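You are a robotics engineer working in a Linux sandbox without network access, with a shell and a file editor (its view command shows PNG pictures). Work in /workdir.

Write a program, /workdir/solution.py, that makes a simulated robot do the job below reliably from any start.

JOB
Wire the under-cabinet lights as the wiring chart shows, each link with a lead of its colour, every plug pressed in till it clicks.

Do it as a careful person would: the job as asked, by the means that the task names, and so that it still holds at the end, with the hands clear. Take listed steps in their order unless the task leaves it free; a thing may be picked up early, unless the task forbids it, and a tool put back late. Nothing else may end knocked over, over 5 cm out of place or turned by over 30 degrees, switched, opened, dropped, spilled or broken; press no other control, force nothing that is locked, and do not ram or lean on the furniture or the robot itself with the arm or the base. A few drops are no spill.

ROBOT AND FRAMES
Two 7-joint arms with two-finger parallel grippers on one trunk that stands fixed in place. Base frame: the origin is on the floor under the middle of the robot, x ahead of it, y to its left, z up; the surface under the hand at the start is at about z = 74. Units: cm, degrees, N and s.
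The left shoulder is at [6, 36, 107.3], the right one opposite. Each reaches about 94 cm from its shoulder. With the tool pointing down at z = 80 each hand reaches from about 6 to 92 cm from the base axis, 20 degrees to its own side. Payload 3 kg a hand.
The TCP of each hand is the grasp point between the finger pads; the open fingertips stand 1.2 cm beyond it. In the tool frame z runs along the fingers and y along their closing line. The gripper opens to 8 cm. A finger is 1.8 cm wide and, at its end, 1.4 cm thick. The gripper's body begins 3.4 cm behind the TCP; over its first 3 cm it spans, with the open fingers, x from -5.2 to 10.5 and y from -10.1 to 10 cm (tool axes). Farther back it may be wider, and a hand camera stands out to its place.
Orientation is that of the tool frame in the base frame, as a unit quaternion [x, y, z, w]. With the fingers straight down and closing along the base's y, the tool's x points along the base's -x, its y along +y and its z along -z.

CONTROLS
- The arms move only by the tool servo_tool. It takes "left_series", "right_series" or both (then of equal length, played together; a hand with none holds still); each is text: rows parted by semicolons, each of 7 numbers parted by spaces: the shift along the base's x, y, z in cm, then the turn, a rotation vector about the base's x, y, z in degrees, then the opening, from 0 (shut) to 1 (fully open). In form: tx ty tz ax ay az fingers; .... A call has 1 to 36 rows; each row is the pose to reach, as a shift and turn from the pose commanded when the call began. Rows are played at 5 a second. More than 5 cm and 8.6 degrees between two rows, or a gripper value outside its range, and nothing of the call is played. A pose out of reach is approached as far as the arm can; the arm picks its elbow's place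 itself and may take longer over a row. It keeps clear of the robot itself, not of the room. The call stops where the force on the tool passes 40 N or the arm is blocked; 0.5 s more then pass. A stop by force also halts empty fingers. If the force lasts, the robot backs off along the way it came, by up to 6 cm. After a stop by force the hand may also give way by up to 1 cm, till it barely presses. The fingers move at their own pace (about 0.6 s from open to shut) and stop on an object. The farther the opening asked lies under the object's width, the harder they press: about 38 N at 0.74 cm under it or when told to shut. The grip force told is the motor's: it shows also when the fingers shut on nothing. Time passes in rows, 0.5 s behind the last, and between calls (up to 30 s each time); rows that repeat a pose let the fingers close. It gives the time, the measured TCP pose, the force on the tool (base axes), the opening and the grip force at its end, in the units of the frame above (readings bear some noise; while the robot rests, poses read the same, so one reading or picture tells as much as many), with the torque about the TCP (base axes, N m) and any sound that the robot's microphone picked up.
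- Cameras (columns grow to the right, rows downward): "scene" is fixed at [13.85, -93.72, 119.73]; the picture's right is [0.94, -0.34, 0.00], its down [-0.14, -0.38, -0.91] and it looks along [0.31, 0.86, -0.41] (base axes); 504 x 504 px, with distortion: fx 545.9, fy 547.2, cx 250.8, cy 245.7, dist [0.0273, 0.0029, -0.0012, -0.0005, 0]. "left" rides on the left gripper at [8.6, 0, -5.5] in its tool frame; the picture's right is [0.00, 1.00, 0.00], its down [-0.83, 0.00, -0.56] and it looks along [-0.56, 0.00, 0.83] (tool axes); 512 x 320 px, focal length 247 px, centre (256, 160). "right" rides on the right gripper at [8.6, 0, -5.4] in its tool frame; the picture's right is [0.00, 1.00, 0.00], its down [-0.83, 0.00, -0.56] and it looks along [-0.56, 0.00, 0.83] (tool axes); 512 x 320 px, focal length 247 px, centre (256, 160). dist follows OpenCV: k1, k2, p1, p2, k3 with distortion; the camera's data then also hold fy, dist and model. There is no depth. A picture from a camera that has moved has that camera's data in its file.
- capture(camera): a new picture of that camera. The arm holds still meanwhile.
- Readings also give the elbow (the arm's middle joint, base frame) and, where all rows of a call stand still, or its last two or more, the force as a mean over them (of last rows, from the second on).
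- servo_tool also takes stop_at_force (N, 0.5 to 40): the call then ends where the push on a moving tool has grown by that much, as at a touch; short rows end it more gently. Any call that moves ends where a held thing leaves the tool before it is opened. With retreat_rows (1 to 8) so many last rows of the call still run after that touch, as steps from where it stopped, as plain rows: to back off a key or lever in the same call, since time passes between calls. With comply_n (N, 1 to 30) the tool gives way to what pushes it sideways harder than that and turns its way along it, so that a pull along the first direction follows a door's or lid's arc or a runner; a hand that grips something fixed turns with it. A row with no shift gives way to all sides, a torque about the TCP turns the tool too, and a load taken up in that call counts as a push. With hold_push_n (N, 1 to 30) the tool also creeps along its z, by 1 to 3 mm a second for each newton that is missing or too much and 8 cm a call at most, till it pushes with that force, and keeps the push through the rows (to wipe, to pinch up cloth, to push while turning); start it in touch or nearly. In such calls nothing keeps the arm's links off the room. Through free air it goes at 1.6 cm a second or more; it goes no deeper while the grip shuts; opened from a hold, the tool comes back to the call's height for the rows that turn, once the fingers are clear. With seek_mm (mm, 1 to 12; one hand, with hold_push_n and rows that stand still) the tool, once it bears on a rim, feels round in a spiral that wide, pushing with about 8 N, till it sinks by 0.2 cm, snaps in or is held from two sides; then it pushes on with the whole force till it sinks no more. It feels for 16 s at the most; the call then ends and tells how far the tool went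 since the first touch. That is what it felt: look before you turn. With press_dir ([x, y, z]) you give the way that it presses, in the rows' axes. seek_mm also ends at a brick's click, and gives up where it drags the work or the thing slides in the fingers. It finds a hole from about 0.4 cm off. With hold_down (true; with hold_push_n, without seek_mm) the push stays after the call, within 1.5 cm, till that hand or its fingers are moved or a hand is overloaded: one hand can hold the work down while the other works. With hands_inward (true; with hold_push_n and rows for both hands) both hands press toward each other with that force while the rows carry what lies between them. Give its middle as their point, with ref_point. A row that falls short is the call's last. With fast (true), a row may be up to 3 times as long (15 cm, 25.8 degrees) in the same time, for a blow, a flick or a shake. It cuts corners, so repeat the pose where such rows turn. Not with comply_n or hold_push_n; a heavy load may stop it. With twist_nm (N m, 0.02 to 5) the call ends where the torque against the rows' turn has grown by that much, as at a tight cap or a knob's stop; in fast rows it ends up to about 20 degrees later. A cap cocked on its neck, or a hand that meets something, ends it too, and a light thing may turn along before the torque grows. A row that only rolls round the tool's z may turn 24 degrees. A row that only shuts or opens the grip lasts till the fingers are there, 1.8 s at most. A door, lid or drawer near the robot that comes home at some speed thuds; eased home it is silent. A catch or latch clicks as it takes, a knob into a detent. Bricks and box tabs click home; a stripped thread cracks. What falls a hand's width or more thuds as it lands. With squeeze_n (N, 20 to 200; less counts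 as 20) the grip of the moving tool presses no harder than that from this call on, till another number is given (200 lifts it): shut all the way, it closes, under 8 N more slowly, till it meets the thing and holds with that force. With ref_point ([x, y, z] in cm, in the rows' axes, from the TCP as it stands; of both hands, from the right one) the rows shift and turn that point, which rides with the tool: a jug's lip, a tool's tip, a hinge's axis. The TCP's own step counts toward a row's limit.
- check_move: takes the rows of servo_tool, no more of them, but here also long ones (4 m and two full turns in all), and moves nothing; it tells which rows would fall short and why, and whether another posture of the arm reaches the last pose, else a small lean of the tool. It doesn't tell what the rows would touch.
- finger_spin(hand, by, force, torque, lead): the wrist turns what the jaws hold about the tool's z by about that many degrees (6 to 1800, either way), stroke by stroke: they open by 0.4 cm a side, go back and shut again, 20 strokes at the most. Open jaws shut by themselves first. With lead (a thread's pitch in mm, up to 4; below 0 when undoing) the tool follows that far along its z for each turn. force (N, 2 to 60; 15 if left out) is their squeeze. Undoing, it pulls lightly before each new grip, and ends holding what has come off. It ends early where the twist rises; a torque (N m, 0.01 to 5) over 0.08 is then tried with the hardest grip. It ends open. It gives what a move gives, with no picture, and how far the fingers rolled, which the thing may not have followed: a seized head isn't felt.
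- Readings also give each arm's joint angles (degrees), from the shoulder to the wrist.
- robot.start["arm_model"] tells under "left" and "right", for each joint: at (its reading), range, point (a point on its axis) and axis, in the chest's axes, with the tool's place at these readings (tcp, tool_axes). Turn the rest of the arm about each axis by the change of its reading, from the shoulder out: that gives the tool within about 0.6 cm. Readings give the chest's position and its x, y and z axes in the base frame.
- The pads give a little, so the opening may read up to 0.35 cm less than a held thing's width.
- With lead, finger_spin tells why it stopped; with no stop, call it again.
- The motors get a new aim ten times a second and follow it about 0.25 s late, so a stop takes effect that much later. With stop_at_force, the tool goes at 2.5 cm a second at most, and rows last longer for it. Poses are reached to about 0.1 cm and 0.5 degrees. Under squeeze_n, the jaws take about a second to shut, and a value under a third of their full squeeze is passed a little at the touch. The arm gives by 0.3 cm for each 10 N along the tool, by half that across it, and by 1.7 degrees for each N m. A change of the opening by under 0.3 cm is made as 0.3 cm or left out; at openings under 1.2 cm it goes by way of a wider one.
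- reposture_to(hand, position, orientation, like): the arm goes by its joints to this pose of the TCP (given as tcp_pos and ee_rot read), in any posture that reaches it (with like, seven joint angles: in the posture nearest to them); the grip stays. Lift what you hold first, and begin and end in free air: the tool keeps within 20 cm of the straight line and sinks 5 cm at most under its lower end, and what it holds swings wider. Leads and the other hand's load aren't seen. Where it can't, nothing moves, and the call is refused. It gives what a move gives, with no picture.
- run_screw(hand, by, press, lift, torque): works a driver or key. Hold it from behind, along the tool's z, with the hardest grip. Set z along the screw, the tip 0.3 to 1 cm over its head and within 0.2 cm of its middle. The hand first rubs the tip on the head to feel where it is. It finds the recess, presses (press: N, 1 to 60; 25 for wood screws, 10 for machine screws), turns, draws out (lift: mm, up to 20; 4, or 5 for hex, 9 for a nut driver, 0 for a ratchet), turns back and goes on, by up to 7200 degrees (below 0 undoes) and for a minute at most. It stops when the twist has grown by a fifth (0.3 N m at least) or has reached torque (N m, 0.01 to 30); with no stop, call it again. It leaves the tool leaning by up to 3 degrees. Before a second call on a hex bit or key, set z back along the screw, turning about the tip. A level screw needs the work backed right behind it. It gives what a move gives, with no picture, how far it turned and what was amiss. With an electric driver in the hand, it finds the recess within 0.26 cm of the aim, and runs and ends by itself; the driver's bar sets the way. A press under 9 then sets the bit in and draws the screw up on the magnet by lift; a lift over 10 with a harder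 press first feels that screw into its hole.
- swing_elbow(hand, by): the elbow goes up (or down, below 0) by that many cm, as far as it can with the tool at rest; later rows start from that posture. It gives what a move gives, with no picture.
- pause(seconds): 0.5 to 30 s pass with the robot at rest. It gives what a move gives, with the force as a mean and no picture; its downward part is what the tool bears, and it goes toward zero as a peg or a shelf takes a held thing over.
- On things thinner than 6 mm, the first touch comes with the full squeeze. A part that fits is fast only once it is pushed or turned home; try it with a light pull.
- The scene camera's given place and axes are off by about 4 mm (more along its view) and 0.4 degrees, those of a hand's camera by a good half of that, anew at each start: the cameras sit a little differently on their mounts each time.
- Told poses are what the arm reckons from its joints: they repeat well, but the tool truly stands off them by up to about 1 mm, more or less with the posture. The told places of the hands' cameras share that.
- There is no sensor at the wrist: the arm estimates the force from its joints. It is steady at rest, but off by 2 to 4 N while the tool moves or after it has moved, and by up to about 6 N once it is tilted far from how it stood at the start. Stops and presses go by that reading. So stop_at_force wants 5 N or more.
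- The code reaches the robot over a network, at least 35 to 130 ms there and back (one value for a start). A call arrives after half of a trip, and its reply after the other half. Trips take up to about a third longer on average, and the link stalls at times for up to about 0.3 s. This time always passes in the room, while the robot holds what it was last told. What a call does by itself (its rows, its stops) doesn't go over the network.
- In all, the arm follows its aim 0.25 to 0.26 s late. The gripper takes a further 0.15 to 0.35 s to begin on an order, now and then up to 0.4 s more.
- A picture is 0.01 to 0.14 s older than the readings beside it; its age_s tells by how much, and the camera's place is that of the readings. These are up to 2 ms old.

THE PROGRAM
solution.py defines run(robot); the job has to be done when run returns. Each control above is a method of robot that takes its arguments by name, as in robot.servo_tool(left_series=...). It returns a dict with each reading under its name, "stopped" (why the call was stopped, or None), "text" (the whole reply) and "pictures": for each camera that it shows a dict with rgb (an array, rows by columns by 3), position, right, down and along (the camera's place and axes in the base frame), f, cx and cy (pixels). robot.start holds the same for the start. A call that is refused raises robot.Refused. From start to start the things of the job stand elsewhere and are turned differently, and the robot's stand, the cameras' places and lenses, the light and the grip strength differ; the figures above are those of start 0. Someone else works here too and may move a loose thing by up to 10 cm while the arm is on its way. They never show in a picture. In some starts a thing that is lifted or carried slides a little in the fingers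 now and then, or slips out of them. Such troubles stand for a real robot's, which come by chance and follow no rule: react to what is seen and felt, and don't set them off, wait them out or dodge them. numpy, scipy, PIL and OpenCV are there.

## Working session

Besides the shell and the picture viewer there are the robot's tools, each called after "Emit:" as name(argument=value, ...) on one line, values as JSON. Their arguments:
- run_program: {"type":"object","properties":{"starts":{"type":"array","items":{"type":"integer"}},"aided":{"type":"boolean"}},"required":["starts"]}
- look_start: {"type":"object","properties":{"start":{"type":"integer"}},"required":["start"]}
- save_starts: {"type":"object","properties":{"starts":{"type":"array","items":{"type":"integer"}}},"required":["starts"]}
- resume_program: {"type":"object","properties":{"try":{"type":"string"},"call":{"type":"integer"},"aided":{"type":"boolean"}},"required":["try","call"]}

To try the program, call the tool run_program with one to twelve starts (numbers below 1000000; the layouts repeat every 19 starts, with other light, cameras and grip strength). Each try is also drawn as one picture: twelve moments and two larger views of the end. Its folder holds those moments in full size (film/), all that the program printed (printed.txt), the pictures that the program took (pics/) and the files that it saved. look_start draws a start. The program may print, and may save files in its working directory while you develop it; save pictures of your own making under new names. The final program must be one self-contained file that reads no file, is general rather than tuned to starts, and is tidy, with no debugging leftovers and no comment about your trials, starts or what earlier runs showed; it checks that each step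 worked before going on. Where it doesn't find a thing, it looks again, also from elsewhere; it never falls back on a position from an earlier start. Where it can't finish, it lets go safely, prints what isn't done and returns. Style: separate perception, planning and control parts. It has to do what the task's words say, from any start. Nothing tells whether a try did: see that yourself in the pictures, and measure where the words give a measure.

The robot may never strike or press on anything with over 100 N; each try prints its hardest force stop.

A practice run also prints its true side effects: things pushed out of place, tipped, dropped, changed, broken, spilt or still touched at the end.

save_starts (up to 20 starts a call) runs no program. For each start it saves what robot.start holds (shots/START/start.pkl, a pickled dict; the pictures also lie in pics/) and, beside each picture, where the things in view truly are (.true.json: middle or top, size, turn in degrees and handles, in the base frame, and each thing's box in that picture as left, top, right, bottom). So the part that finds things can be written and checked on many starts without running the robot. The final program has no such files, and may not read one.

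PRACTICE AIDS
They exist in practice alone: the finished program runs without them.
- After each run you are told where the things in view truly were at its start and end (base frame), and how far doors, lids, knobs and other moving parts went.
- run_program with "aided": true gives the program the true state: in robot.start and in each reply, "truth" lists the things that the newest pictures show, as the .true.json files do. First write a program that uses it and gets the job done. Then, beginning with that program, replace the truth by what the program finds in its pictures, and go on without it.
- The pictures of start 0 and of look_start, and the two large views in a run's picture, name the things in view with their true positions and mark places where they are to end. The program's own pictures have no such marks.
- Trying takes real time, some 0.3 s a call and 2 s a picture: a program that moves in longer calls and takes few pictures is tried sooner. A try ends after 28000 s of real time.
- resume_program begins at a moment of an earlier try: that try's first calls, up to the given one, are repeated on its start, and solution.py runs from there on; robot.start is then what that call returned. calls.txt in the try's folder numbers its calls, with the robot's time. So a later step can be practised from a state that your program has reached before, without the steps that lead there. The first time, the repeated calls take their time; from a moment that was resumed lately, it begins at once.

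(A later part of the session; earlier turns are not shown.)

```bash
cd /workdir && cat dev/p0_model.py && cat dev/build.py
```

```text
"""Wire the under-cabinet lights: six leads, each plugged into the two sockets that the chart names.

Parts: the model of the things, perception, planning, control, and the job that ties them together.
Lengths are in cm, angles in degrees, and poses are 4 x 4 matrices in the base frame.
"""
import itertools
import re
from dataclasses import dataclass

import cv2
import numpy as np
from scipy import ndimage
from scipy.optimize import least_squares
from scipy.spatial.transform import Rotation

# ======================================================================================================
# Model: the chart, the board, a lead and the hand
# ======================================================================================================

HANDS = ("left", "right")
SIDE = {"left": 1.0, "right": -1.0}
TABLE_Z = 74.0
UP = np.array([0.0, 0.0, 1.0])

# The chart's links. The first socket of each is in the front row; the crowded hub is served first.
LINKS = (
    ("white", "range IN", "hub 2"),
    ("white", "sink IN", "hub 1"),
    ("white", "hub 3", "nook IN"),
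    ("red", "dimmer OUT", "hub IN"),
    ("black", "driver OUT", "dimmer IN"),
    ("blue", "corner IN", "range OUT"),
)
COLOURS = ("white", "red", "black", "blue")

# Board frame: origin on the table under the middle of the front edge, x to the back, y to the left.
SOCKETS = {
    "driver OUT": (3.85, 27.44, 4.8),
    "dimmer IN": (3.85, 20.28, 4.4),
    "dimmer OUT": (3.85, 13.68, 4.4),
    "hub IN": (3.85, 5.85, 4.4),
    "hub 1": (3.85, 1.65, 4.4),
    "hub 2": (3.85, -2.52, 4.4),
    "hub 3": (3.85, -6.70, 4.4),
    "nook IN": (3.85, -15.18, 3.8),
    "corner IN": (3.85, -29.12, 3.8),
    "sink IN": (11.85, 6.96, 3.8),
    "range IN": (11.85, -6.94, 3.8),
    "range OUT": (11.85, -32.88, 3.8),
}
PLAIN_SOCKETS = ("dimmer IN", "dimmer OUT", "nook IN", "corner IN", "sink IN", "range IN", "range OUT")

# Boxes (x from, x to, y from, y to, top) with their shade.
PLATE = (0.0, 16.6, -40.0, 40.0, 1.6)
DEVICES = (
    ((1.05, 5.75, 25.5, 29.9, 4.8), "dark"),
    ((1.05, 5.75, 29.9, 37.2, 4.8), "mixed"),
    ((1.05, 5.55, 12.05, 21.8, 4.4), "light"),
    ((1.05, 5.55, -8.8, 8.0, 4.4), "dark"),
    ((1.6, 5.1, -16.6, -13.8, 3.8), "light"),
    ((0.7, 6.3, -22.5, -16.9, 3.8), "light"),
    ((1.6, 5.1, -30.5, -27.8, 3.8), "light"),
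    ((0.7, 6.3, -36.4, -30.8, 3.8), "light"),
    ((9.5, 13.1, 5.2, 34.7, 3.8), "light"),
    ((9.5, 13.1, -34.7, -5.2, 3.8), "light"),
    ((15.1, 16.7, -40.0, 40.0, 4.5), "dark"),
)
WORKTOP = (-29.0, -0.5, -54.0, 54.0, 1.5)      # the room before the board in which loose plugs lie
KNOB = (2.7, 5.1, 15.7, 18.2, 4.9)
NEIGHBOUR = (-28.0, 30.0, -120.0, -54.0, 9.0)   # the next workplace on the bench, with its parts
CHART_FOOT, CHART_LEAN, CHART_TOP, CHART_HALF_WIDTH = 17.5, 31.0, 27.5, 32.0

# A plug, measured back from its tip, and its cord.
PIN_END, BODY_END, RELIEF_END = 1.0, 3.6, 4.8
BODY_MIDDLE = (PIN_END + BODY_END) / 2
BODY_HALF, CORD_RADIUS, CORD_LENGTH, PLUG_SPACING = 0.65, 0.23, 25.0, 4.5

# Boxes of the hand in the tool frame (lower corner, upper corner).
HAND_BOXES = (
    ((-2.5, -10.1, -5.5), (2.5, 10.1, -3.4)),
    ((-3.2, -10.1, -12.6), (3.2, 10.1, -5.5)),
    ((-5.25, -1.7, -8.2), (-2.0, 1.7, -4.6)),
    ((7.6, -1.2, -7.4), (10.5, 1.2, -4.9)),
    ((3.2, -0.5, -10.0), (8.4, 0.5, -7.2)),
)


def finger_boxes(width):
    """Boxes of both fingers in the tool frame at this opening."""
    half = width / 2
    one = (((-0.9, half, -1.0), (0.9, half + 1.45, 1.2)), ((-1.05, half + 0.3, -3.4), (1.05, half + 2.6, -1.0)))
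    other = tuple(((a[0], -b[1], a[2]), (b[0], -a[1], b[2])) for a, b in one)
    return one + other


# ======================================================================================================
# Geometry
# ======================================================================================================

def unit(v):
    v = np.asarray(v, float)
    return v / np.maximum(np.linalg.norm(v, axis=-1, keepdims=True), 1e-9)


def turn(axis, degrees):
    """Rotation matrices about an axis, given as a letter or as vectors."""
    axis = np.eye(3)["xyz".index(axis)] if isinstance(axis, str) else unit(axis)
    vectors = axis * np.radians(np.asarray(degrees, float))[..., None]
    return Rotation.from_rotvec(vectors.reshape(-1, 3)).as_matrix().reshape(vectors.shape + (3,))


def rotation_vector(matrices):
    """Rotation vectors, in degrees."""
    vectors = Rotation.from_matrix(matrices.reshape(-1, 3, 3)).as_rotvec(degrees=True)
    return vectors.reshape(matrices.shape[:-1])


def transposed(matrices):
    return np.swapaxes(matrices, -1, -2)


def make_pose(position, rotation):
    position, rotation = np.asarray(position, float), np.asarray(rotation, float)
    pose = np.zeros(np.broadcast_shapes(position.shape[:-1], rotation.shape[:-2]) + (4, 4))
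    pose[..., :3, :3], pose[..., :3, 3], pose[..., 3, 3] = rotation, position, 1.0
    return pose


def shifted(pose, by):
    return make_pose(pose[..., :3, 3] + by, pose[..., :3, :3])


def to_outer(pose, points):
    """Points given in the frame of a pose, in the frame that the pose is given in."""
    return np.asarray(points, float) @ transposed(pose[..., :3, :3]) + pose[..., None, :3, 3]


def to_inner(pose, points):
    return (np.asarray(points, float) - pose[..., None, :3, 3]) @ pose[..., :3, :3]


def pose_gap(a, b):
    """Distance and angle between poses."""
    cosine = ((a[..., :3, :3] * b[..., :3, :3]).sum((-1, -2)) - 1) / 2
    return np.linalg.norm(a[..., :3, 3] - b[..., :3, 3], axis=-1), np.degrees(np.arccos(np.clip(cosine, -1, 1)))


def blend(a, b, share):
    """The pose at a share of the straight way from a to b."""
    vector = rotation_vector(b[..., :3, :3] @ transposed(a[..., :3, :3]))
    rotation = turn(vector, np.linalg.norm(vector, axis=-1) * share) @ a[..., :3, :3]
    return make_pose(a[..., :3, 3] * (1 - share) + b[..., :3, 3] * share, rotation)


def subdivide(poses, step, angle):
    """Poses along a path (first axis), without its start, at most a step and an angle apart."""
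    fine = []
    for a, b in zip(poses[:-1], poses[1:]):
        distance, rotation = pose_gap(a, b)
        count = int(max(1, np.ceil(max(np.max(distance) / step, np.max(rotation) / angle))))
        fine += [blend(a, b, (k + 1) / count) for k in range(count)]
    return fine


def box_corners(low, high):
    return np.array(list(itertools.product(*zip(low, high))), float)


def box_distance(points, low, high):
    """Signed distance of points from a box."""
    gap = np.maximum(np.asarray(low, points.dtype) - points, points - np.asarray(high, points.dtype))
    return np.sqrt((np.maximum(gap, 0) ** 2).sum(-1)) + np.minimum(gap.max(-1), 0)


def standing_box(box):
    """Lower and upper corner of a box that stands on the table."""
    return (box[0], box[2], 0.0), (box[1], box[3], box[4])


def across(axis):
    """Two directions square to an axis; the second is level."""
    level = unit(np.cross(UP, axis) + [0.0, 1e-6, 0.0])
    return np.cross(level, axis), level


DOWN = np.diag([-1.0, 1.0, -1.0])


@dataclass(eq=False)
class Plug:
    """A plug: the middle of its body, the direction to its tip, and how far it is rolled from level."""
    colour: str
    centre: np.ndarray
    axis: np.ndarray
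    roll: float = 0.0
    score: float = 1.0

    def frame(self, roll=0.0):
        """The frame at the tip: z along the plug, y square to a face, or rolled on by an angle."""
        return make_pose(self.at(0), np.c_[np.array(across(self.axis)).T, self.axis] @ turn("z", self.roll + roll))

    def with_pose(self, centre, axis, roll):
        """This plug moved a little, and rolled on by an angle."""
        face, (steep, level) = self.frame(roll)[:3, 1], across(axis)
        return Plug(self.colour, centre, axis, np.degrees(np.arctan2(-face @ steep, face @ level)), self.score)

    def rolled(self, angle):
        return Plug(self.colour, self.centre, self.axis, self.roll + angle, self.score)

    def facing(self, direction, step=90.0):
        """This plug, rolled by whole steps so that its frame's y looks most nearly in a direction."""
        x, y, _ = direction @ self.frame()[:3, :3]
        return self.rolled(step * np.round(np.degrees(np.arctan2(-x, y)) / step))

    def gap(self, other):
        return np.linalg.norm(self.centre - other.centre)

    def at(self, back):
        """Points on the axis, measured back from the tip."""
        return self.centre + np.multiply.outer(BODY_MIDDLE - np.asarray(back, float), self.axis)

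    @property
    def lying(self):
        return abs(self.axis[2]) < 0.14 and self.centre[2] < TABLE_Z + BODY_HALF + 0.35


class Board:
    """The board with the devices, at a pose."""

    def __init__(self, x, y, z, yaw):
        self.place = np.array([x, y, z, yaw], float)
        self.pose = make_pose([x, y, z], turn("z", yaw))

    def point(self, local):
        return to_outer(self.pose, [local])[0]

    def socket(self, name):
        return self.point(SOCKETS[name])

    def seated_plug(self, colour, name):
        return Plug(colour, self.socket(name) + (BODY_MIDDLE - PIN_END) * UP, -UP)


import sys,glob
s=''.join(open(f).read() for f in sorted(glob.glob('/workdir/dev/p[0-9]_*.py')))
if 'final' not in sys.argv:
    s+='\n'+open('/workdir/dev/rec.py').read()+open('/workdir/dev/hook.py').read()
    for a in sys.argv[1:]: s+='\n'+(open(a).read() if a.endswith('.py') else a)+'\n'
open('/workdir/solution.py','w').write(s); compile(s,'solution.py','exec'); print(len(s.split('\n')),'lines')
```

```bash
cd /workdir && cat dev/p2_plan.py
```

```text
# ======================================================================================================
# Planning
# ======================================================================================================

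CAMERA_IN_TOOL, CAMERA_PITCH = np.array([8.6, 0.0, -5.45]), 56.0
GATE_Z, LOOSE_CARRY_Z, TETHERED_CARRY_Z = TABLE_Z + 32.0, TABLE_Z + 22.0, TABLE_Z + 16.0
GRIP_BACK, OVER_SOCKET, NEAREST_LIFT_X = 3.1, 1.8, 39.0
FULL_WIDTH, APPROACH_WIDTH, RELEASE_WIDTH = 8.0, 2.9, 2.2
INFEASIBLE = 1e3


def crowding(gap, least, ample):
    """The cost of a gap: nothing when it is ample, infeasible under the least."""
    return (1 - ramp(gap, least, ample)) ** 2 + INFEASIBLE * (gap < least)


def edge_points(boxes, spacing):
    """Points along the edges of boxes."""
    points = []
    for low, high in boxes:
        for a, b in itertools.combinations(box_corners(low, high), 2):
            if np.count_nonzero(a != b) == 1:
                points.append(np.linspace(a, b, 1 + int(np.ceil(np.linalg.norm(a - b) / spacing))))
    return np.unique(np.round(np.concatenate(points), 2), axis=0)


def cord_between(one, other):
    """The likely run of the cord between two plugs: a smooth curve of the cord's length."""
    a, b, share = one.at(RELIEF_END), other.at(RELIEF_END), np.linspace(0, 1, 26)[:, None]
    for reach in np.arange(2.0, 18.0, 0.5):
        curve = ((1 - share) ** 3 * a + 3 * share * (1 - share) ** 2 * (a - reach * one.axis)
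                 + 3 * share ** 2 * (1 - share) * (b - reach * other.axis) + share ** 3 * b)
        if np.linalg.norm(np.diff(curve, axis=0), axis=1).sum() > CORD_LENGTH - 2:
            break
    return curve


def tether(seated, free):
    """The likely run of a cord from a seated plug to a free one, which it leaves straight; without its last part."""
    a, apex, share = seated.at(RELIEF_END), free.at(RELIEF_END + 11), np.linspace(0, 1, 13)[:, None]
    curve = (1 - share) ** 2 * a + 2 * share * (1 - share) * (a - 6 * seated.axis) + share ** 2 * apex
    return np.r_[curve, free.at(RELIEF_END + np.arange(10, 5, -1))]


def cord_piece(colour, point, along, board):
    """A piece of cord as if it were a plug, so placed that a grip on that plug takes the cord at this point."""
    axis, height = unit(along * [1, 1, 0]), max(point[2], board.place[2] + 0.55)
    return Plug(colour, np.r_[point[:2], height] + (GRIP_BACK - BODY_MIDDLE) * axis, axis)


def covers(upper, lower):
    """Whether the loop of one lead lies across the plugs of another or the cord just behind them."""
    ends = np.concatenate([plug.at(np.arange(11.0)) for plug in lower])
    return upper != lower and np.linalg.norm((cord_between(*upper)[4:-4, None] - ends)[..., :2], axis=-1).min() < 1.2


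class Obstacles:
    """The table, the board, the chart and seated plugs, which are firm, and loose plugs and cords, which give way."""

    def __init__(self, board, seated=(), loose=(), cords=()):
        self.board = board
        self.boxes = [standing_box(box) for box in (PLATE, KNOB, *(box for box, _ in DEVICES))]
        corners = np.concatenate([box_corners(*box)[1::2] for box in self.boxes])
        self.firm = np.concatenate([np.c_[to_outer(board.pose, corners), np.zeros(len(corners))],
                                    *map(self._spheres, seated)])
        self.loose = np.concatenate([np.zeros((0, 4)), *map(self._spheres, loose)])
        self.cords = np.concatenate([np.zeros((0, 4))] + [np.c_[cord, np.full(len(cord), CORD_RADIUS)] for cord in cords])

    @staticmethod
    def _spheres(plug):
        return np.c_[plug.at([0.4, 1.5, 2.3, 3.1, 4.3]), [0.3, 0.75, 0.75, 0.75, 0.35]]

    def distance(self, points, boxes):
        """Distance of points from the table, the chart, the next workplace and boxes on the board."""
        local = to_inner(self.board.pose, points).astype(np.float32)
        x, y, z = np.moveaxis(local, -1, 0)
        lean = np.radians(CHART_LEAN)
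        chart = np.maximum.reduce([(CHART_FOOT - x) * np.cos(lean) + z * np.sin(lean), z - CHART_TOP,
                                   np.abs(y) - CHART_HALF_WIDTH])
        distance = np.minimum.reduce([z, chart, box_distance(local, *standing_box(NEIGHBOUR))])
        near = (z < max(high[2] for _, high in boxes) + 12) & (x > -12)
        distance[near] = np.minimum.reduce([distance[near]] + [box_distance(local[near], *box) for box in boxes])
        return distance

    def headroom(self, points):
        """Distance of points from the table, the chart and the room that the board takes with its plugs in."""
        return self.distance(points, [standing_box(PLATE[:4] + (8.5,))])

    def room_around(self, points):
        """Least distance of points from loose plugs and cords."""
        things = np.concatenate([self.loose, self.cords])
        return np.linalg.norm(points[:, None] - things[:, :3], axis=-1).min(initial=20.0)

    @staticmethod
    def _from_hand(poses, width, spheres):
        """Gaps between the hand at poses and those of the spheres that lie near any of them."""
        places = poses[..., :3, 3].reshape(-1, 3)
        spheres = spheres[box_distance(spheres[:, :3], places.min(0), places.max(0)) < 18]
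        local = to_inner(poses, spheres[:, :3]).astype(np.float32)
        return np.minimum.reduce([box_distance(local, *box) for box in HAND_BOXES + finger_boxes(width)]) - spheres[:, 3]

    def clearance(self, poses, width):
        """Least gap between the hand at these poses and the firm things."""
        outline = np.concatenate([edge_points(HAND_BOXES, 1.5), edge_points(finger_boxes(width), 1.2)])
        return np.minimum(self.distance(to_outer(poses, outline), self.boxes).min(-1),
                          self._from_hand(poses, width, self.firm).min(-1, initial=20.0))

    def squeeze(self, poses, width):
        """Least gap between the hand at these poses and the loose plugs."""
        return self._from_hand(poses, width, self.loose).min(-1, initial=20.0)

    def brush(self, poses, width):
        """How much the hand at these poses would push cords and, worse, loose plugs aside."""
        cords, plugs = (np.minimum(self._from_hand(poses, width, spheres) - 0.5, 0)
                        for spheres in (self.cords, self.loose))
        return np.sqrt((cords ** 2).sum(-1) + 25 * (plugs ** 2).sum(-1))


class Arm:
    """The kinematics of one arm, for many postures at once."""

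    def __init__(self, model, chest, side):
        self.side, self.zero = side, np.array(model["at"], float)
        self.low, self.high = np.array(model["range"], float).T
        self.points = to_outer(chest, model["point"])
        self.axes = unit(np.array(model["axis"], float) @ chest[:3, :3].T)
        self.tool = chest @ make_pose(model["tcp"], Rotation.from_matrix(np.array(model["tool_axes"]).T).as_matrix())
        self.shoulders = to_outer(chest, np.array(model["point"][1]) * [[1, 1, 1], [1, -1, 1]])

    def forward(self, joints):
        """The tool's poses, the points and axes of the joints, and the Jacobians (lengths in units of 25 cm)."""
        rotation, shift = np.tile(np.eye(3), (len(joints), 1, 1)), np.zeros((len(joints), 3))
        points, axes = [], []
        for point, axis, angle in zip(self.points, self.axes, np.radians(joints - self.zero).T):
            points.append(rotation @ point + shift)
            axes.append(rotation @ axis)
            cross = np.cross(np.eye(3), axis)
            rotation = rotation @ (np.eye(3) + np.multiply.outer(np.sin(angle), cross)
                                   + np.multiply.outer(1 - np.cos(angle), cross @ cross))
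            shift = points[-1] - rotation @ point
        tool, points, axes = make_pose(shift, rotation) @ self.tool, np.stack(points, 1), np.stack(axes, 1)
        return tool, points, axes, np.concatenate([np.cross(axes, tool[:, None, :3, 3] - points) / 25, axes], 2)

    def solve(self, joints, targets, rounds, centring):
        """Postures near the given ones that reach the targets, drawn a little toward the joints' middles."""
        middle, half = (self.low + self.high) / 2, (self.high - self.low) / 2
        for left in range(rounds, 0, -1):
            tool, _, _, jacobian = self.forward(joints)
            error = np.c_[(targets[:, :3, 3] - tool[:, :3, 3]) / 25,
                          np.radians(rotation_vector(targets[:, :3, :3] @ transposed(tool[:, :3, :3])))]
            error /= np.maximum(1, np.linalg.norm(error, axis=1, keepdims=True) / 0.5)
            wish = -centring * (left > 1) * ((joints - middle) / half) ** 3
            error -= (wish[:, None] @ jacobian)[:, 0]
            weights = np.linalg.solve(transposed(jacobian) @ jacobian + 1e-3 * np.eye(6), error[..., None])
            joints = np.clip(joints + np.degrees(wish + (jacobian @ weights)[..., 0]), self.low, self.high)
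        return joints

    def strain(self, joints, targets, obstacles):
        """The cost of postures: for nearness to the joints' ends, to a singularity and to things."""
        tool, points, axes, jacobian = self.forward(joints)
        distance, angle = pose_gap(tool, targets)
        margin = np.minimum(joints - self.low, self.high - joints)
        dexterity = np.sqrt(np.abs(np.linalg.eigvalsh(transposed(jacobian) @ jacobian)[:, 0]))
        elbow, wrist, bulge = points[:, 3], points[:, 5], -7.5 * self.side * axes[:, 5]
        links = np.stack([tool[:, :3, 3] - back * tool[:, :3, 2] for back in (16, 25)]
                         + [wrist, wrist + bulge, 0.75 * wrist + 0.25 * elbow + 0.7 * bulge,
                            0.4 * wrist + 0.6 * elbow, elbow], 1)
        to_columns = np.min([box_distance(links, top - 40 * UP, top + 10 * UP) for top in self.shoulders], (0, 2))
        gap = np.minimum(obstacles.headroom(links).min(1) - 6.0, to_columns - 16.0)
        return (crowding(margin, 4, 30).sum(1) + 1.5 * crowding(dexterity, 0.08, 0.35) + 1.5 * crowding(gap, 0, 5)
                + INFEASIBLE * ((distance > 0.5) | (angle > 2)))

    def track(self, joints, paths, obstacles):
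        """The worst strain on each path (second axis; the first runs along it) when it is begun in these postures."""
        joints = self.solve(joints, paths[0], 2, 0.0)
        cost, alive = np.zeros(len(joints)), np.arange(len(joints))
        for targets in [paths[0], *subdivide(paths, 7.0, 15.0)]:
            before, joints = joints, self.solve(joints, targets[alive], 3, 0.005)
            whirl = (np.abs(joints - before)[:, :6].max(1) / 40) ** 2
            cost[alive] = np.maximum(cost[alive], self.strain(joints, targets[alive], obstacles) + whirl)
            alive, joints = alive[cost[alive] < INFEASIBLE], joints[cost[alive] < INFEASIBLE]
            if not len(alive):
                break
        return cost

    def postures_for(self, paths, obstacles, random, seeds):
        """For each path the best posture to begin it in, and its cost."""
        count = paths.shape[1]
        paths = np.repeat(paths, seeds, axis=1)
        spread = random.uniform(-1, 1, (count * seeds, 7)) * [70, 40, 70, 40, 160, 40, 150]
        first = self.solve(np.clip([0, 10, 0, 115, 0, 50, -45] + spread, self.low, self.high), paths[0], 30, 0.2)
        cost = self.track(first, paths, obstacles)
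        best = cost.reshape(count, seeds).argmin(1) + seeds * np.arange(count)
        return first[best], cost[best]


def viewpoint(target, azimuth, elevation, distance):
    """The tool's pose at which its camera looks at a target; at azimuth 0 it looks from the robot's side."""
    rotation = turn("z", azimuth) @ turn("y", elevation - CAMERA_PITCH) @ DOWN
    along = turn("z", azimuth) @ turn("y", elevation) @ [1.0, 0.0, 0.0]
    return make_pose(np.asarray(target) - distance * along - rotation @ CAMERA_IN_TOOL, rotation)


def gate_over(poses):
    """Poses high over these, where the arm is free to change its posture."""
    place = poses[..., :3, 3]
    return make_pose(np.stack([np.clip(place[..., 0], 44, 58), place[..., 1], np.maximum(place[..., 2], GATE_Z)], -1),
                     poses[..., :3, :3])


def at_height(poses, height):
    return shifted(poses, np.multiply.outer(height - poses[..., 2, 3], UP))


def grip_pose(slant, offset):
    """The tool in a plug's frame: slanted against the plug (above 0 with the camera on the pin's side)."""
    slant = np.asarray(slant, float)
    return make_pose(np.stack(np.broadcast_arrays(np.sign(slant) * offset, 0.0, -GRIP_BACK), -1), turn("y", -slant))


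def backed_off(frames, tools, distance):
    """Tool poses drawn back from plugs, half along the fingers and half square to the plug."""
    back = -tools[..., :3, 2]
    square = unit(back - frames[..., :3, 2] * (back * frames[..., :3, 2]).sum(-1, keepdims=True))
    return shifted(tools, distance * unit(back + square))


def airlift(starts, descent, height, long_way):
    """Ways up from poses, across at a height and down through others. Across, the hand may roll the long way round."""
    lifted, staged = at_height(starts, height), at_height(descent[0], height)
    lifted[:, 0, 3] = np.maximum(lifted[:, 0, 3], NEAREST_LIFT_X)
    z0, z1 = lifted[:, :3, 2], staged[:, :3, 2]
    pivot, swing = np.cross(z0, z1), np.degrees(np.arccos(np.clip((z0 * z1).sum(-1), -1, 1)))
    rest = transposed(turn(pivot, swing) @ lifted[:, :3, :3]) @ staged[:, :3, :3]
    roll = np.degrees(np.arctan2(rest[:, 1, 0], rest[:, 0, 0]))
    roll = roll - 360 * np.sign(roll) * long_way
    crossing = [make_pose(lifted[:, :3, 3] * (1 - share) + staged[:, :3, 3] * share,
                          turn(pivot, swing * share) @ lifted[:, :3, :3] @ turn("z", roll * share))
                for share in np.linspace(0, 1, 7)]
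    return np.array([shifted(starts, 2.0 * UP), *crossing, *descent])


def rocked(tools, grips, angle):
    """Tool poses turned about the held plug's tip, in the plane between the fingers."""
    return tools @ np.linalg.inv(grips) @ make_pose(np.zeros(3), turn("y", angle)) @ grips


@dataclass
class Entry:
    """How an arm begins a path: at a gate, in a posture."""
    hand: str
    gate: np.ndarray
    joints: np.ndarray
    cost: float


@dataclass
class Transfer:
    """A way to take a plug and bring it to a goal."""
    entry: Entry
    plug: Plug
    goal: Plug
    frame: np.ndarray       # the plug's frame, with y the way the fingers close
    grip: np.ndarray        # the tool in that frame
    hover: np.ndarray
    carry: np.ndarray       # the tool's poses after the grasp


def cheapest_first(transfers):
    return sorted(transfers, key=lambda transfer: transfer.entry.cost)


class Planner:
    """Chooses the arm, the grasp, the way and the hand's bearing at the socket."""

    ARCH_BEARING, ARCH_SPAN = 65.0, 7.5

    # Slants of the hand against a plug, with their costs. The cord of a raised plug is apt to catch on the camera.
    LYING_SLANTS = {40: 0.1, 46: 0.2, 55: 0.4, 65: 0.7, 75: 1.3, -58: 0.5, -65: 0.7, -75: 1.3}
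    UPRIGHT_SLANTS = {28: 1.0, 34: 0.3, 42: 0.1, 50: 0.0, 60: 0.4, 72: 1.1, -34: 4.0, -50: 3.0, -60: 1.2, -72: 1.5}
    SEATED_SLANTS = {34: 0.1, 42: 0.0, 50: 0.1, 60: 0.4, -58: 0.6}
    CORD_SLANTS = {90: 0.0, -90: 0.0, 75: 0.6, -75: 0.6}

    def __init__(self, arms):
        self.arms, self.random = arms, np.random.default_rng(0)
        self.variety = 0.0      # chance in the costs, so that a new try differs from a failed one

    def chance(self, count):
        return self.variety * self.random.random(count)

    def can_follow(self, hand, joints, path, obstacles):
        """Whether the arm, from this posture, keeps clear of things and of its joints' ends on a path."""
        return self.arms[hand].track(np.array([joints], float), np.array(path)[:, None], obstacles)[0] < INFEASIBLE

    def tours(self, hands, poses, obstacles):
        """Ways to begin a round of viewpoints, best first."""
        path = np.array([gate_over(poses[0]), *poses, gate_over(poses[-1])])
        if obstacles.clearance(np.array(subdivide(path, 3.0, 15.0)), FULL_WIDTH).min() < 1.0:
            return []
        entries = []
        for rank, hand in enumerate(hands):
            joints, cost = self.arms[hand].postures_for(path[:, None], obstacles, self.random, 60)
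            entries += [Entry(hand, path[0], joints[0], cost[0] + 0.6 * rank)] * int(cost[0] < INFEASIBLE)
        return sorted(entries, key=lambda entry: entry.cost)

    def grasps(self, plug, obstacles, slants, rolls):
        """The costs, rolls, slants and offsets of the grips that can be had on a plug.

        A grip by two edges holds as well as one by two faces, but has to lie nearer to the middle of the pads.
        """
        roll, slant = np.array(list(itertools.product(rolls, slants)), float).T
        edgewise = np.sin(np.radians(2 * roll)) ** 2
        offset = np.where(edgewise > 0.5, 0.55, 0.93)
        frames = plug.frame() @ make_pose(np.zeros(3), turn("z", roll))
        tools = frames @ grip_pose(slant, offset)
        way_in = np.array([backed_off(frames, tools, distance) for distance in (1.5, 3.5, 6.0, 9.0)])
        cost = (crowding(obstacles.clearance(tools, APPROACH_WIDTH), 0.0, 0.8)
                + crowding(obstacles.clearance(way_in, APPROACH_WIDTH).min(0), 0.3, 1.5)
                + 0.7 * obstacles.brush(np.array([tools, *way_in]), APPROACH_WIDTH).max(0)
                + INFEASIBLE * plug.lying * (obstacles.squeeze(tools, APPROACH_WIDTH) < -0.6)
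                + 0.4 * edgewise + np.array([slants[key] for key in slant]) + self.chance(len(roll)))
        return list(zip(*(column[cost < INFEASIBLE] for column in (cost, roll, slant, offset))))

    def insertions(self, seated, grip, obstacles):
        """The rolls and frames of a plug in its socket, and their costs for this grip."""
        rolls = np.arange(0, 360, 10.0)
        frames = seated.frame() @ make_pose(np.zeros(3), turn("z", rolls))
        home = frames @ grip
        cost = (crowding(obstacles.clearance(home, RELEASE_WIDTH), 0.2, 1.2)
                + crowding(obstacles.clearance(backed_off(frames, home, 4.0), RELEASE_WIDTH), 0.3, 1.5)
                + 0.15 * obstacles.brush(home, RELEASE_WIDTH)
                + 0.6 * (1 + np.sign(grip[0, 3]) * frames[:, :3, 0] @ obstacles.board.pose[:3, 0]))
        return rolls, frames, cost + self.chance(len(rolls))

    def landing(self, seated, rolls, obstacles):
        """The costs of rolls of a lead's only seated plug, by where its cord arches and lets the other plug land."""
        front = -obstacles.board.pose[:3, 0]
        arch = (seated.frame()[:3, :3] @ turn("z", rolls))[:, :, 1]
        places = seated.centre + self.ARCH_SPAN * arch + 1.5 * front
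        gaps = np.linalg.norm(places[:, None, :2] - obstacles.loose[:, :2], axis=-1).min(1, initial=10.0)
        x, y, _ = to_inner(obstacles.board.pose, [seated.centre])[0]
        outward = (x > 8) * (arch @ obstacles.board.pose[:3, 1] * y > 0)
        return 10 * (arch @ front - np.sin(np.radians(self.ARCH_BEARING))) ** 2 + 1 - ramp(gaps, 1.5, 4.5) + 5 * outward

    def transfers(self, plug, socket, at_plug, at_socket, tethered):
        """Ways to bring a plug over a socket, best first. The cord of a loose lead bends toward its plug's y."""
        seated, by_grip, options = at_plug.board.seated_plug(plug.colour, socket), {}, []
        choices = (self.LYING_SLANTS, (0, 180)) if plug.lying else (self.UPRIGHT_SLANTS, range(0, 360, 15))
        for grasp_cost, roll, slant, offset in self.grasps(plug, at_plug, *choices):
            grip = grip_pose(slant, offset)
            if (slant, offset) not in by_grip:
                by_grip[slant, offset] = self.insertions(seated, grip, at_socket)
            rolls, ends, cost = by_grip[slant, offset]
            if tethered:
                cost = cost + grasp_cost + (pose_gap(plug.frame(roll), ends)[1] / 130) ** 2
            else:
                cost = cost + grasp_cost + self.landing(seated, rolls - roll, at_socket)
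            options += [(cost[k], plug, seated.rolled(rolls[k] - roll), roll, grip)
                        for k in np.argsort(cost)[:12 if plug.lying else 4] if cost[k] < INFEASIBLE]

        def route(grasp, home, long_way):
            over = shifted(home, (OVER_SOCKET + PIN_END) * UP)
            if tethered:
                return airlift(grasp, [over], TETHERED_CARRY_Z, long_way)
            return airlift(grasp, [shifted(over, -(SOCKETS[socket][0] + 2.2) * at_socket.board.pose[:3, 0]), over], LOOSE_CARRY_Z, long_way)

        return self._best_ways(options, route, (False,) if tethered else (False, True), at_socket)

    def turns(self, seated, at_plug, at_socket):
        """Ways to turn a seated plug, whose cord arches toward its y, so that its free plug lands better."""
        angles = np.array([25.0, 40.0, 60.0, -25.0, -40.0, -60.0])
        options = [(cost + landing, seated, seated.rolled(angle), roll, grip_pose(slant, offset))
                   for cost, roll, slant, offset in self.grasps(seated, at_plug, self.SEATED_SLANTS, range(0, 360, 45))
                   for angle, landing in zip(angles, self.landing(seated, angles, at_socket) + self.chance(len(angles)))]

        def route(grasp, home, _):
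            about = make_pose(seated.centre, np.eye(3))
            spin = rotation_vector(home[:, :3, :3] @ transposed(grasp[:, :3, :3]))[:, 2]
            return np.array([about @ make_pose(np.zeros(3), turn("z", spin * share)) @ np.linalg.inv(about) @ grasp
                             for share in (0.25, 0.5, 0.75, 1.0)])

        return self._best_ways(options, route, (False,), at_socket)

    def lay_downs(self, plug, cord, obstacles):
        """Ways to lift a lead by its cord and draw it out in free room, with its plugs trailing toward the board."""
        board, spots, options = obstacles.board, [], []
        for y in range(-36, 37, 4):
            room = obstacles.room_around(to_outer(board.pose, [(x, y, 0.5) for x in range(-22, -2, 3)]))
            spots.append((4 * (1 - ramp(room, 2, 9)) + abs(y) / 40 + self.chance(1)[0], y))
        for k in (8, 10, 12, 14, 16):
            piece = cord_piece(plug.colour, cord[k], cord[k + 1] - cord[k - 1], board)
            side = np.sign((plug.centre - cord[k]) @ piece.frame()[:3, 1])
            for cost, roll, slant, offset in self.grasps(piece, obstacles, self.CORD_SLANTS, (0, 180)):
                for (crowd, y), bearing in itertools.product(sorted(spots)[:3], (-20, 0, 20)):
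                    along = board.pose[:3, :3] @ turn("z", bearing) @ [0.0, -side, 0.0]
                    goal = cord_piece(plug.colour, board.point((-21.0, y, 1.0)), along, board)
                    options.append((cost + crowd + abs(k - 12) / 4 + abs(bearing) / 40, piece, goal, roll,
                                    grip_pose(slant, offset)))

        def route(grasp, home, long_way):
            start = shifted(home, 15.0 * board.pose[:3, 0] + 15.0 * UP)
            return airlift(grasp, [start, home], LOOSE_CARRY_Z, long_way)

        return self._best_ways(options, route, (False, True), obstacles)

    def _best_ways(self, options, route, long_ways, obstacles):
        """Transfers for the cheapest options; where there are few, postures are searched for more widely."""
        options, found = sorted(options, key=lambda option: option[0]), []
        for first, seeds in ((0, 12), (40, 12), (80, 12), (120, 12), (0, 60), (40, 60), (160, 20)):
            if first < len(options) and (len(found) < 6 or found[0].entry.cost > options[first][0] + 1.5 * seeds / 12):
                batch = [option + (way,) for option in options[first:first + 40] for way in long_ways]
                found = cheapest_first(found + self._ways(batch, route, obstacles, seeds))
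        return found

    def _ways(self, options, route, obstacles, seeds):
        """The transfers that an arm can follow. An option is a cost, a plug, its goal, a roll, a grip and a way round."""
        cost, plugs, goals, rolls, grips, long_way = map(np.array, zip(*options))
        frames, ends = (np.array([plug.frame(roll) for plug, roll in zip(column, rolls)]) for column in (plugs, goals))
        grasp, home = frames @ grips, ends @ grips
        hover, away, carry = backed_off(frames, grasp, 9.0), backed_off(ends, home, 6.0), route(grasp, home, long_way)
        cost = cost + crowding(obstacles.clearance(np.array(subdivide(carry, 3.0, 20.0)), 1.3).min(0), 0.3, 1.5)
        paths = np.array([gate_over(hover), hover, grasp, *carry, home, rocked(home, grips, 8), rocked(home, grips, -8),
                          away, at_height(away, GATE_Z)])
        found = []
        for hand in HANDS:
            joints, strain = self.arms[hand].postures_for(paths, obstacles, self.random, seeds)
            found += [Transfer(Entry(hand, paths[0, k], joints[k], cost[k] + strain[k]), plugs[k], goals[k], frames[k],
                               grips[k], hover[k], carry[:, k]) for k in np.flatnonzero(cost + strain < INFEASIBLE)]
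        return found
```

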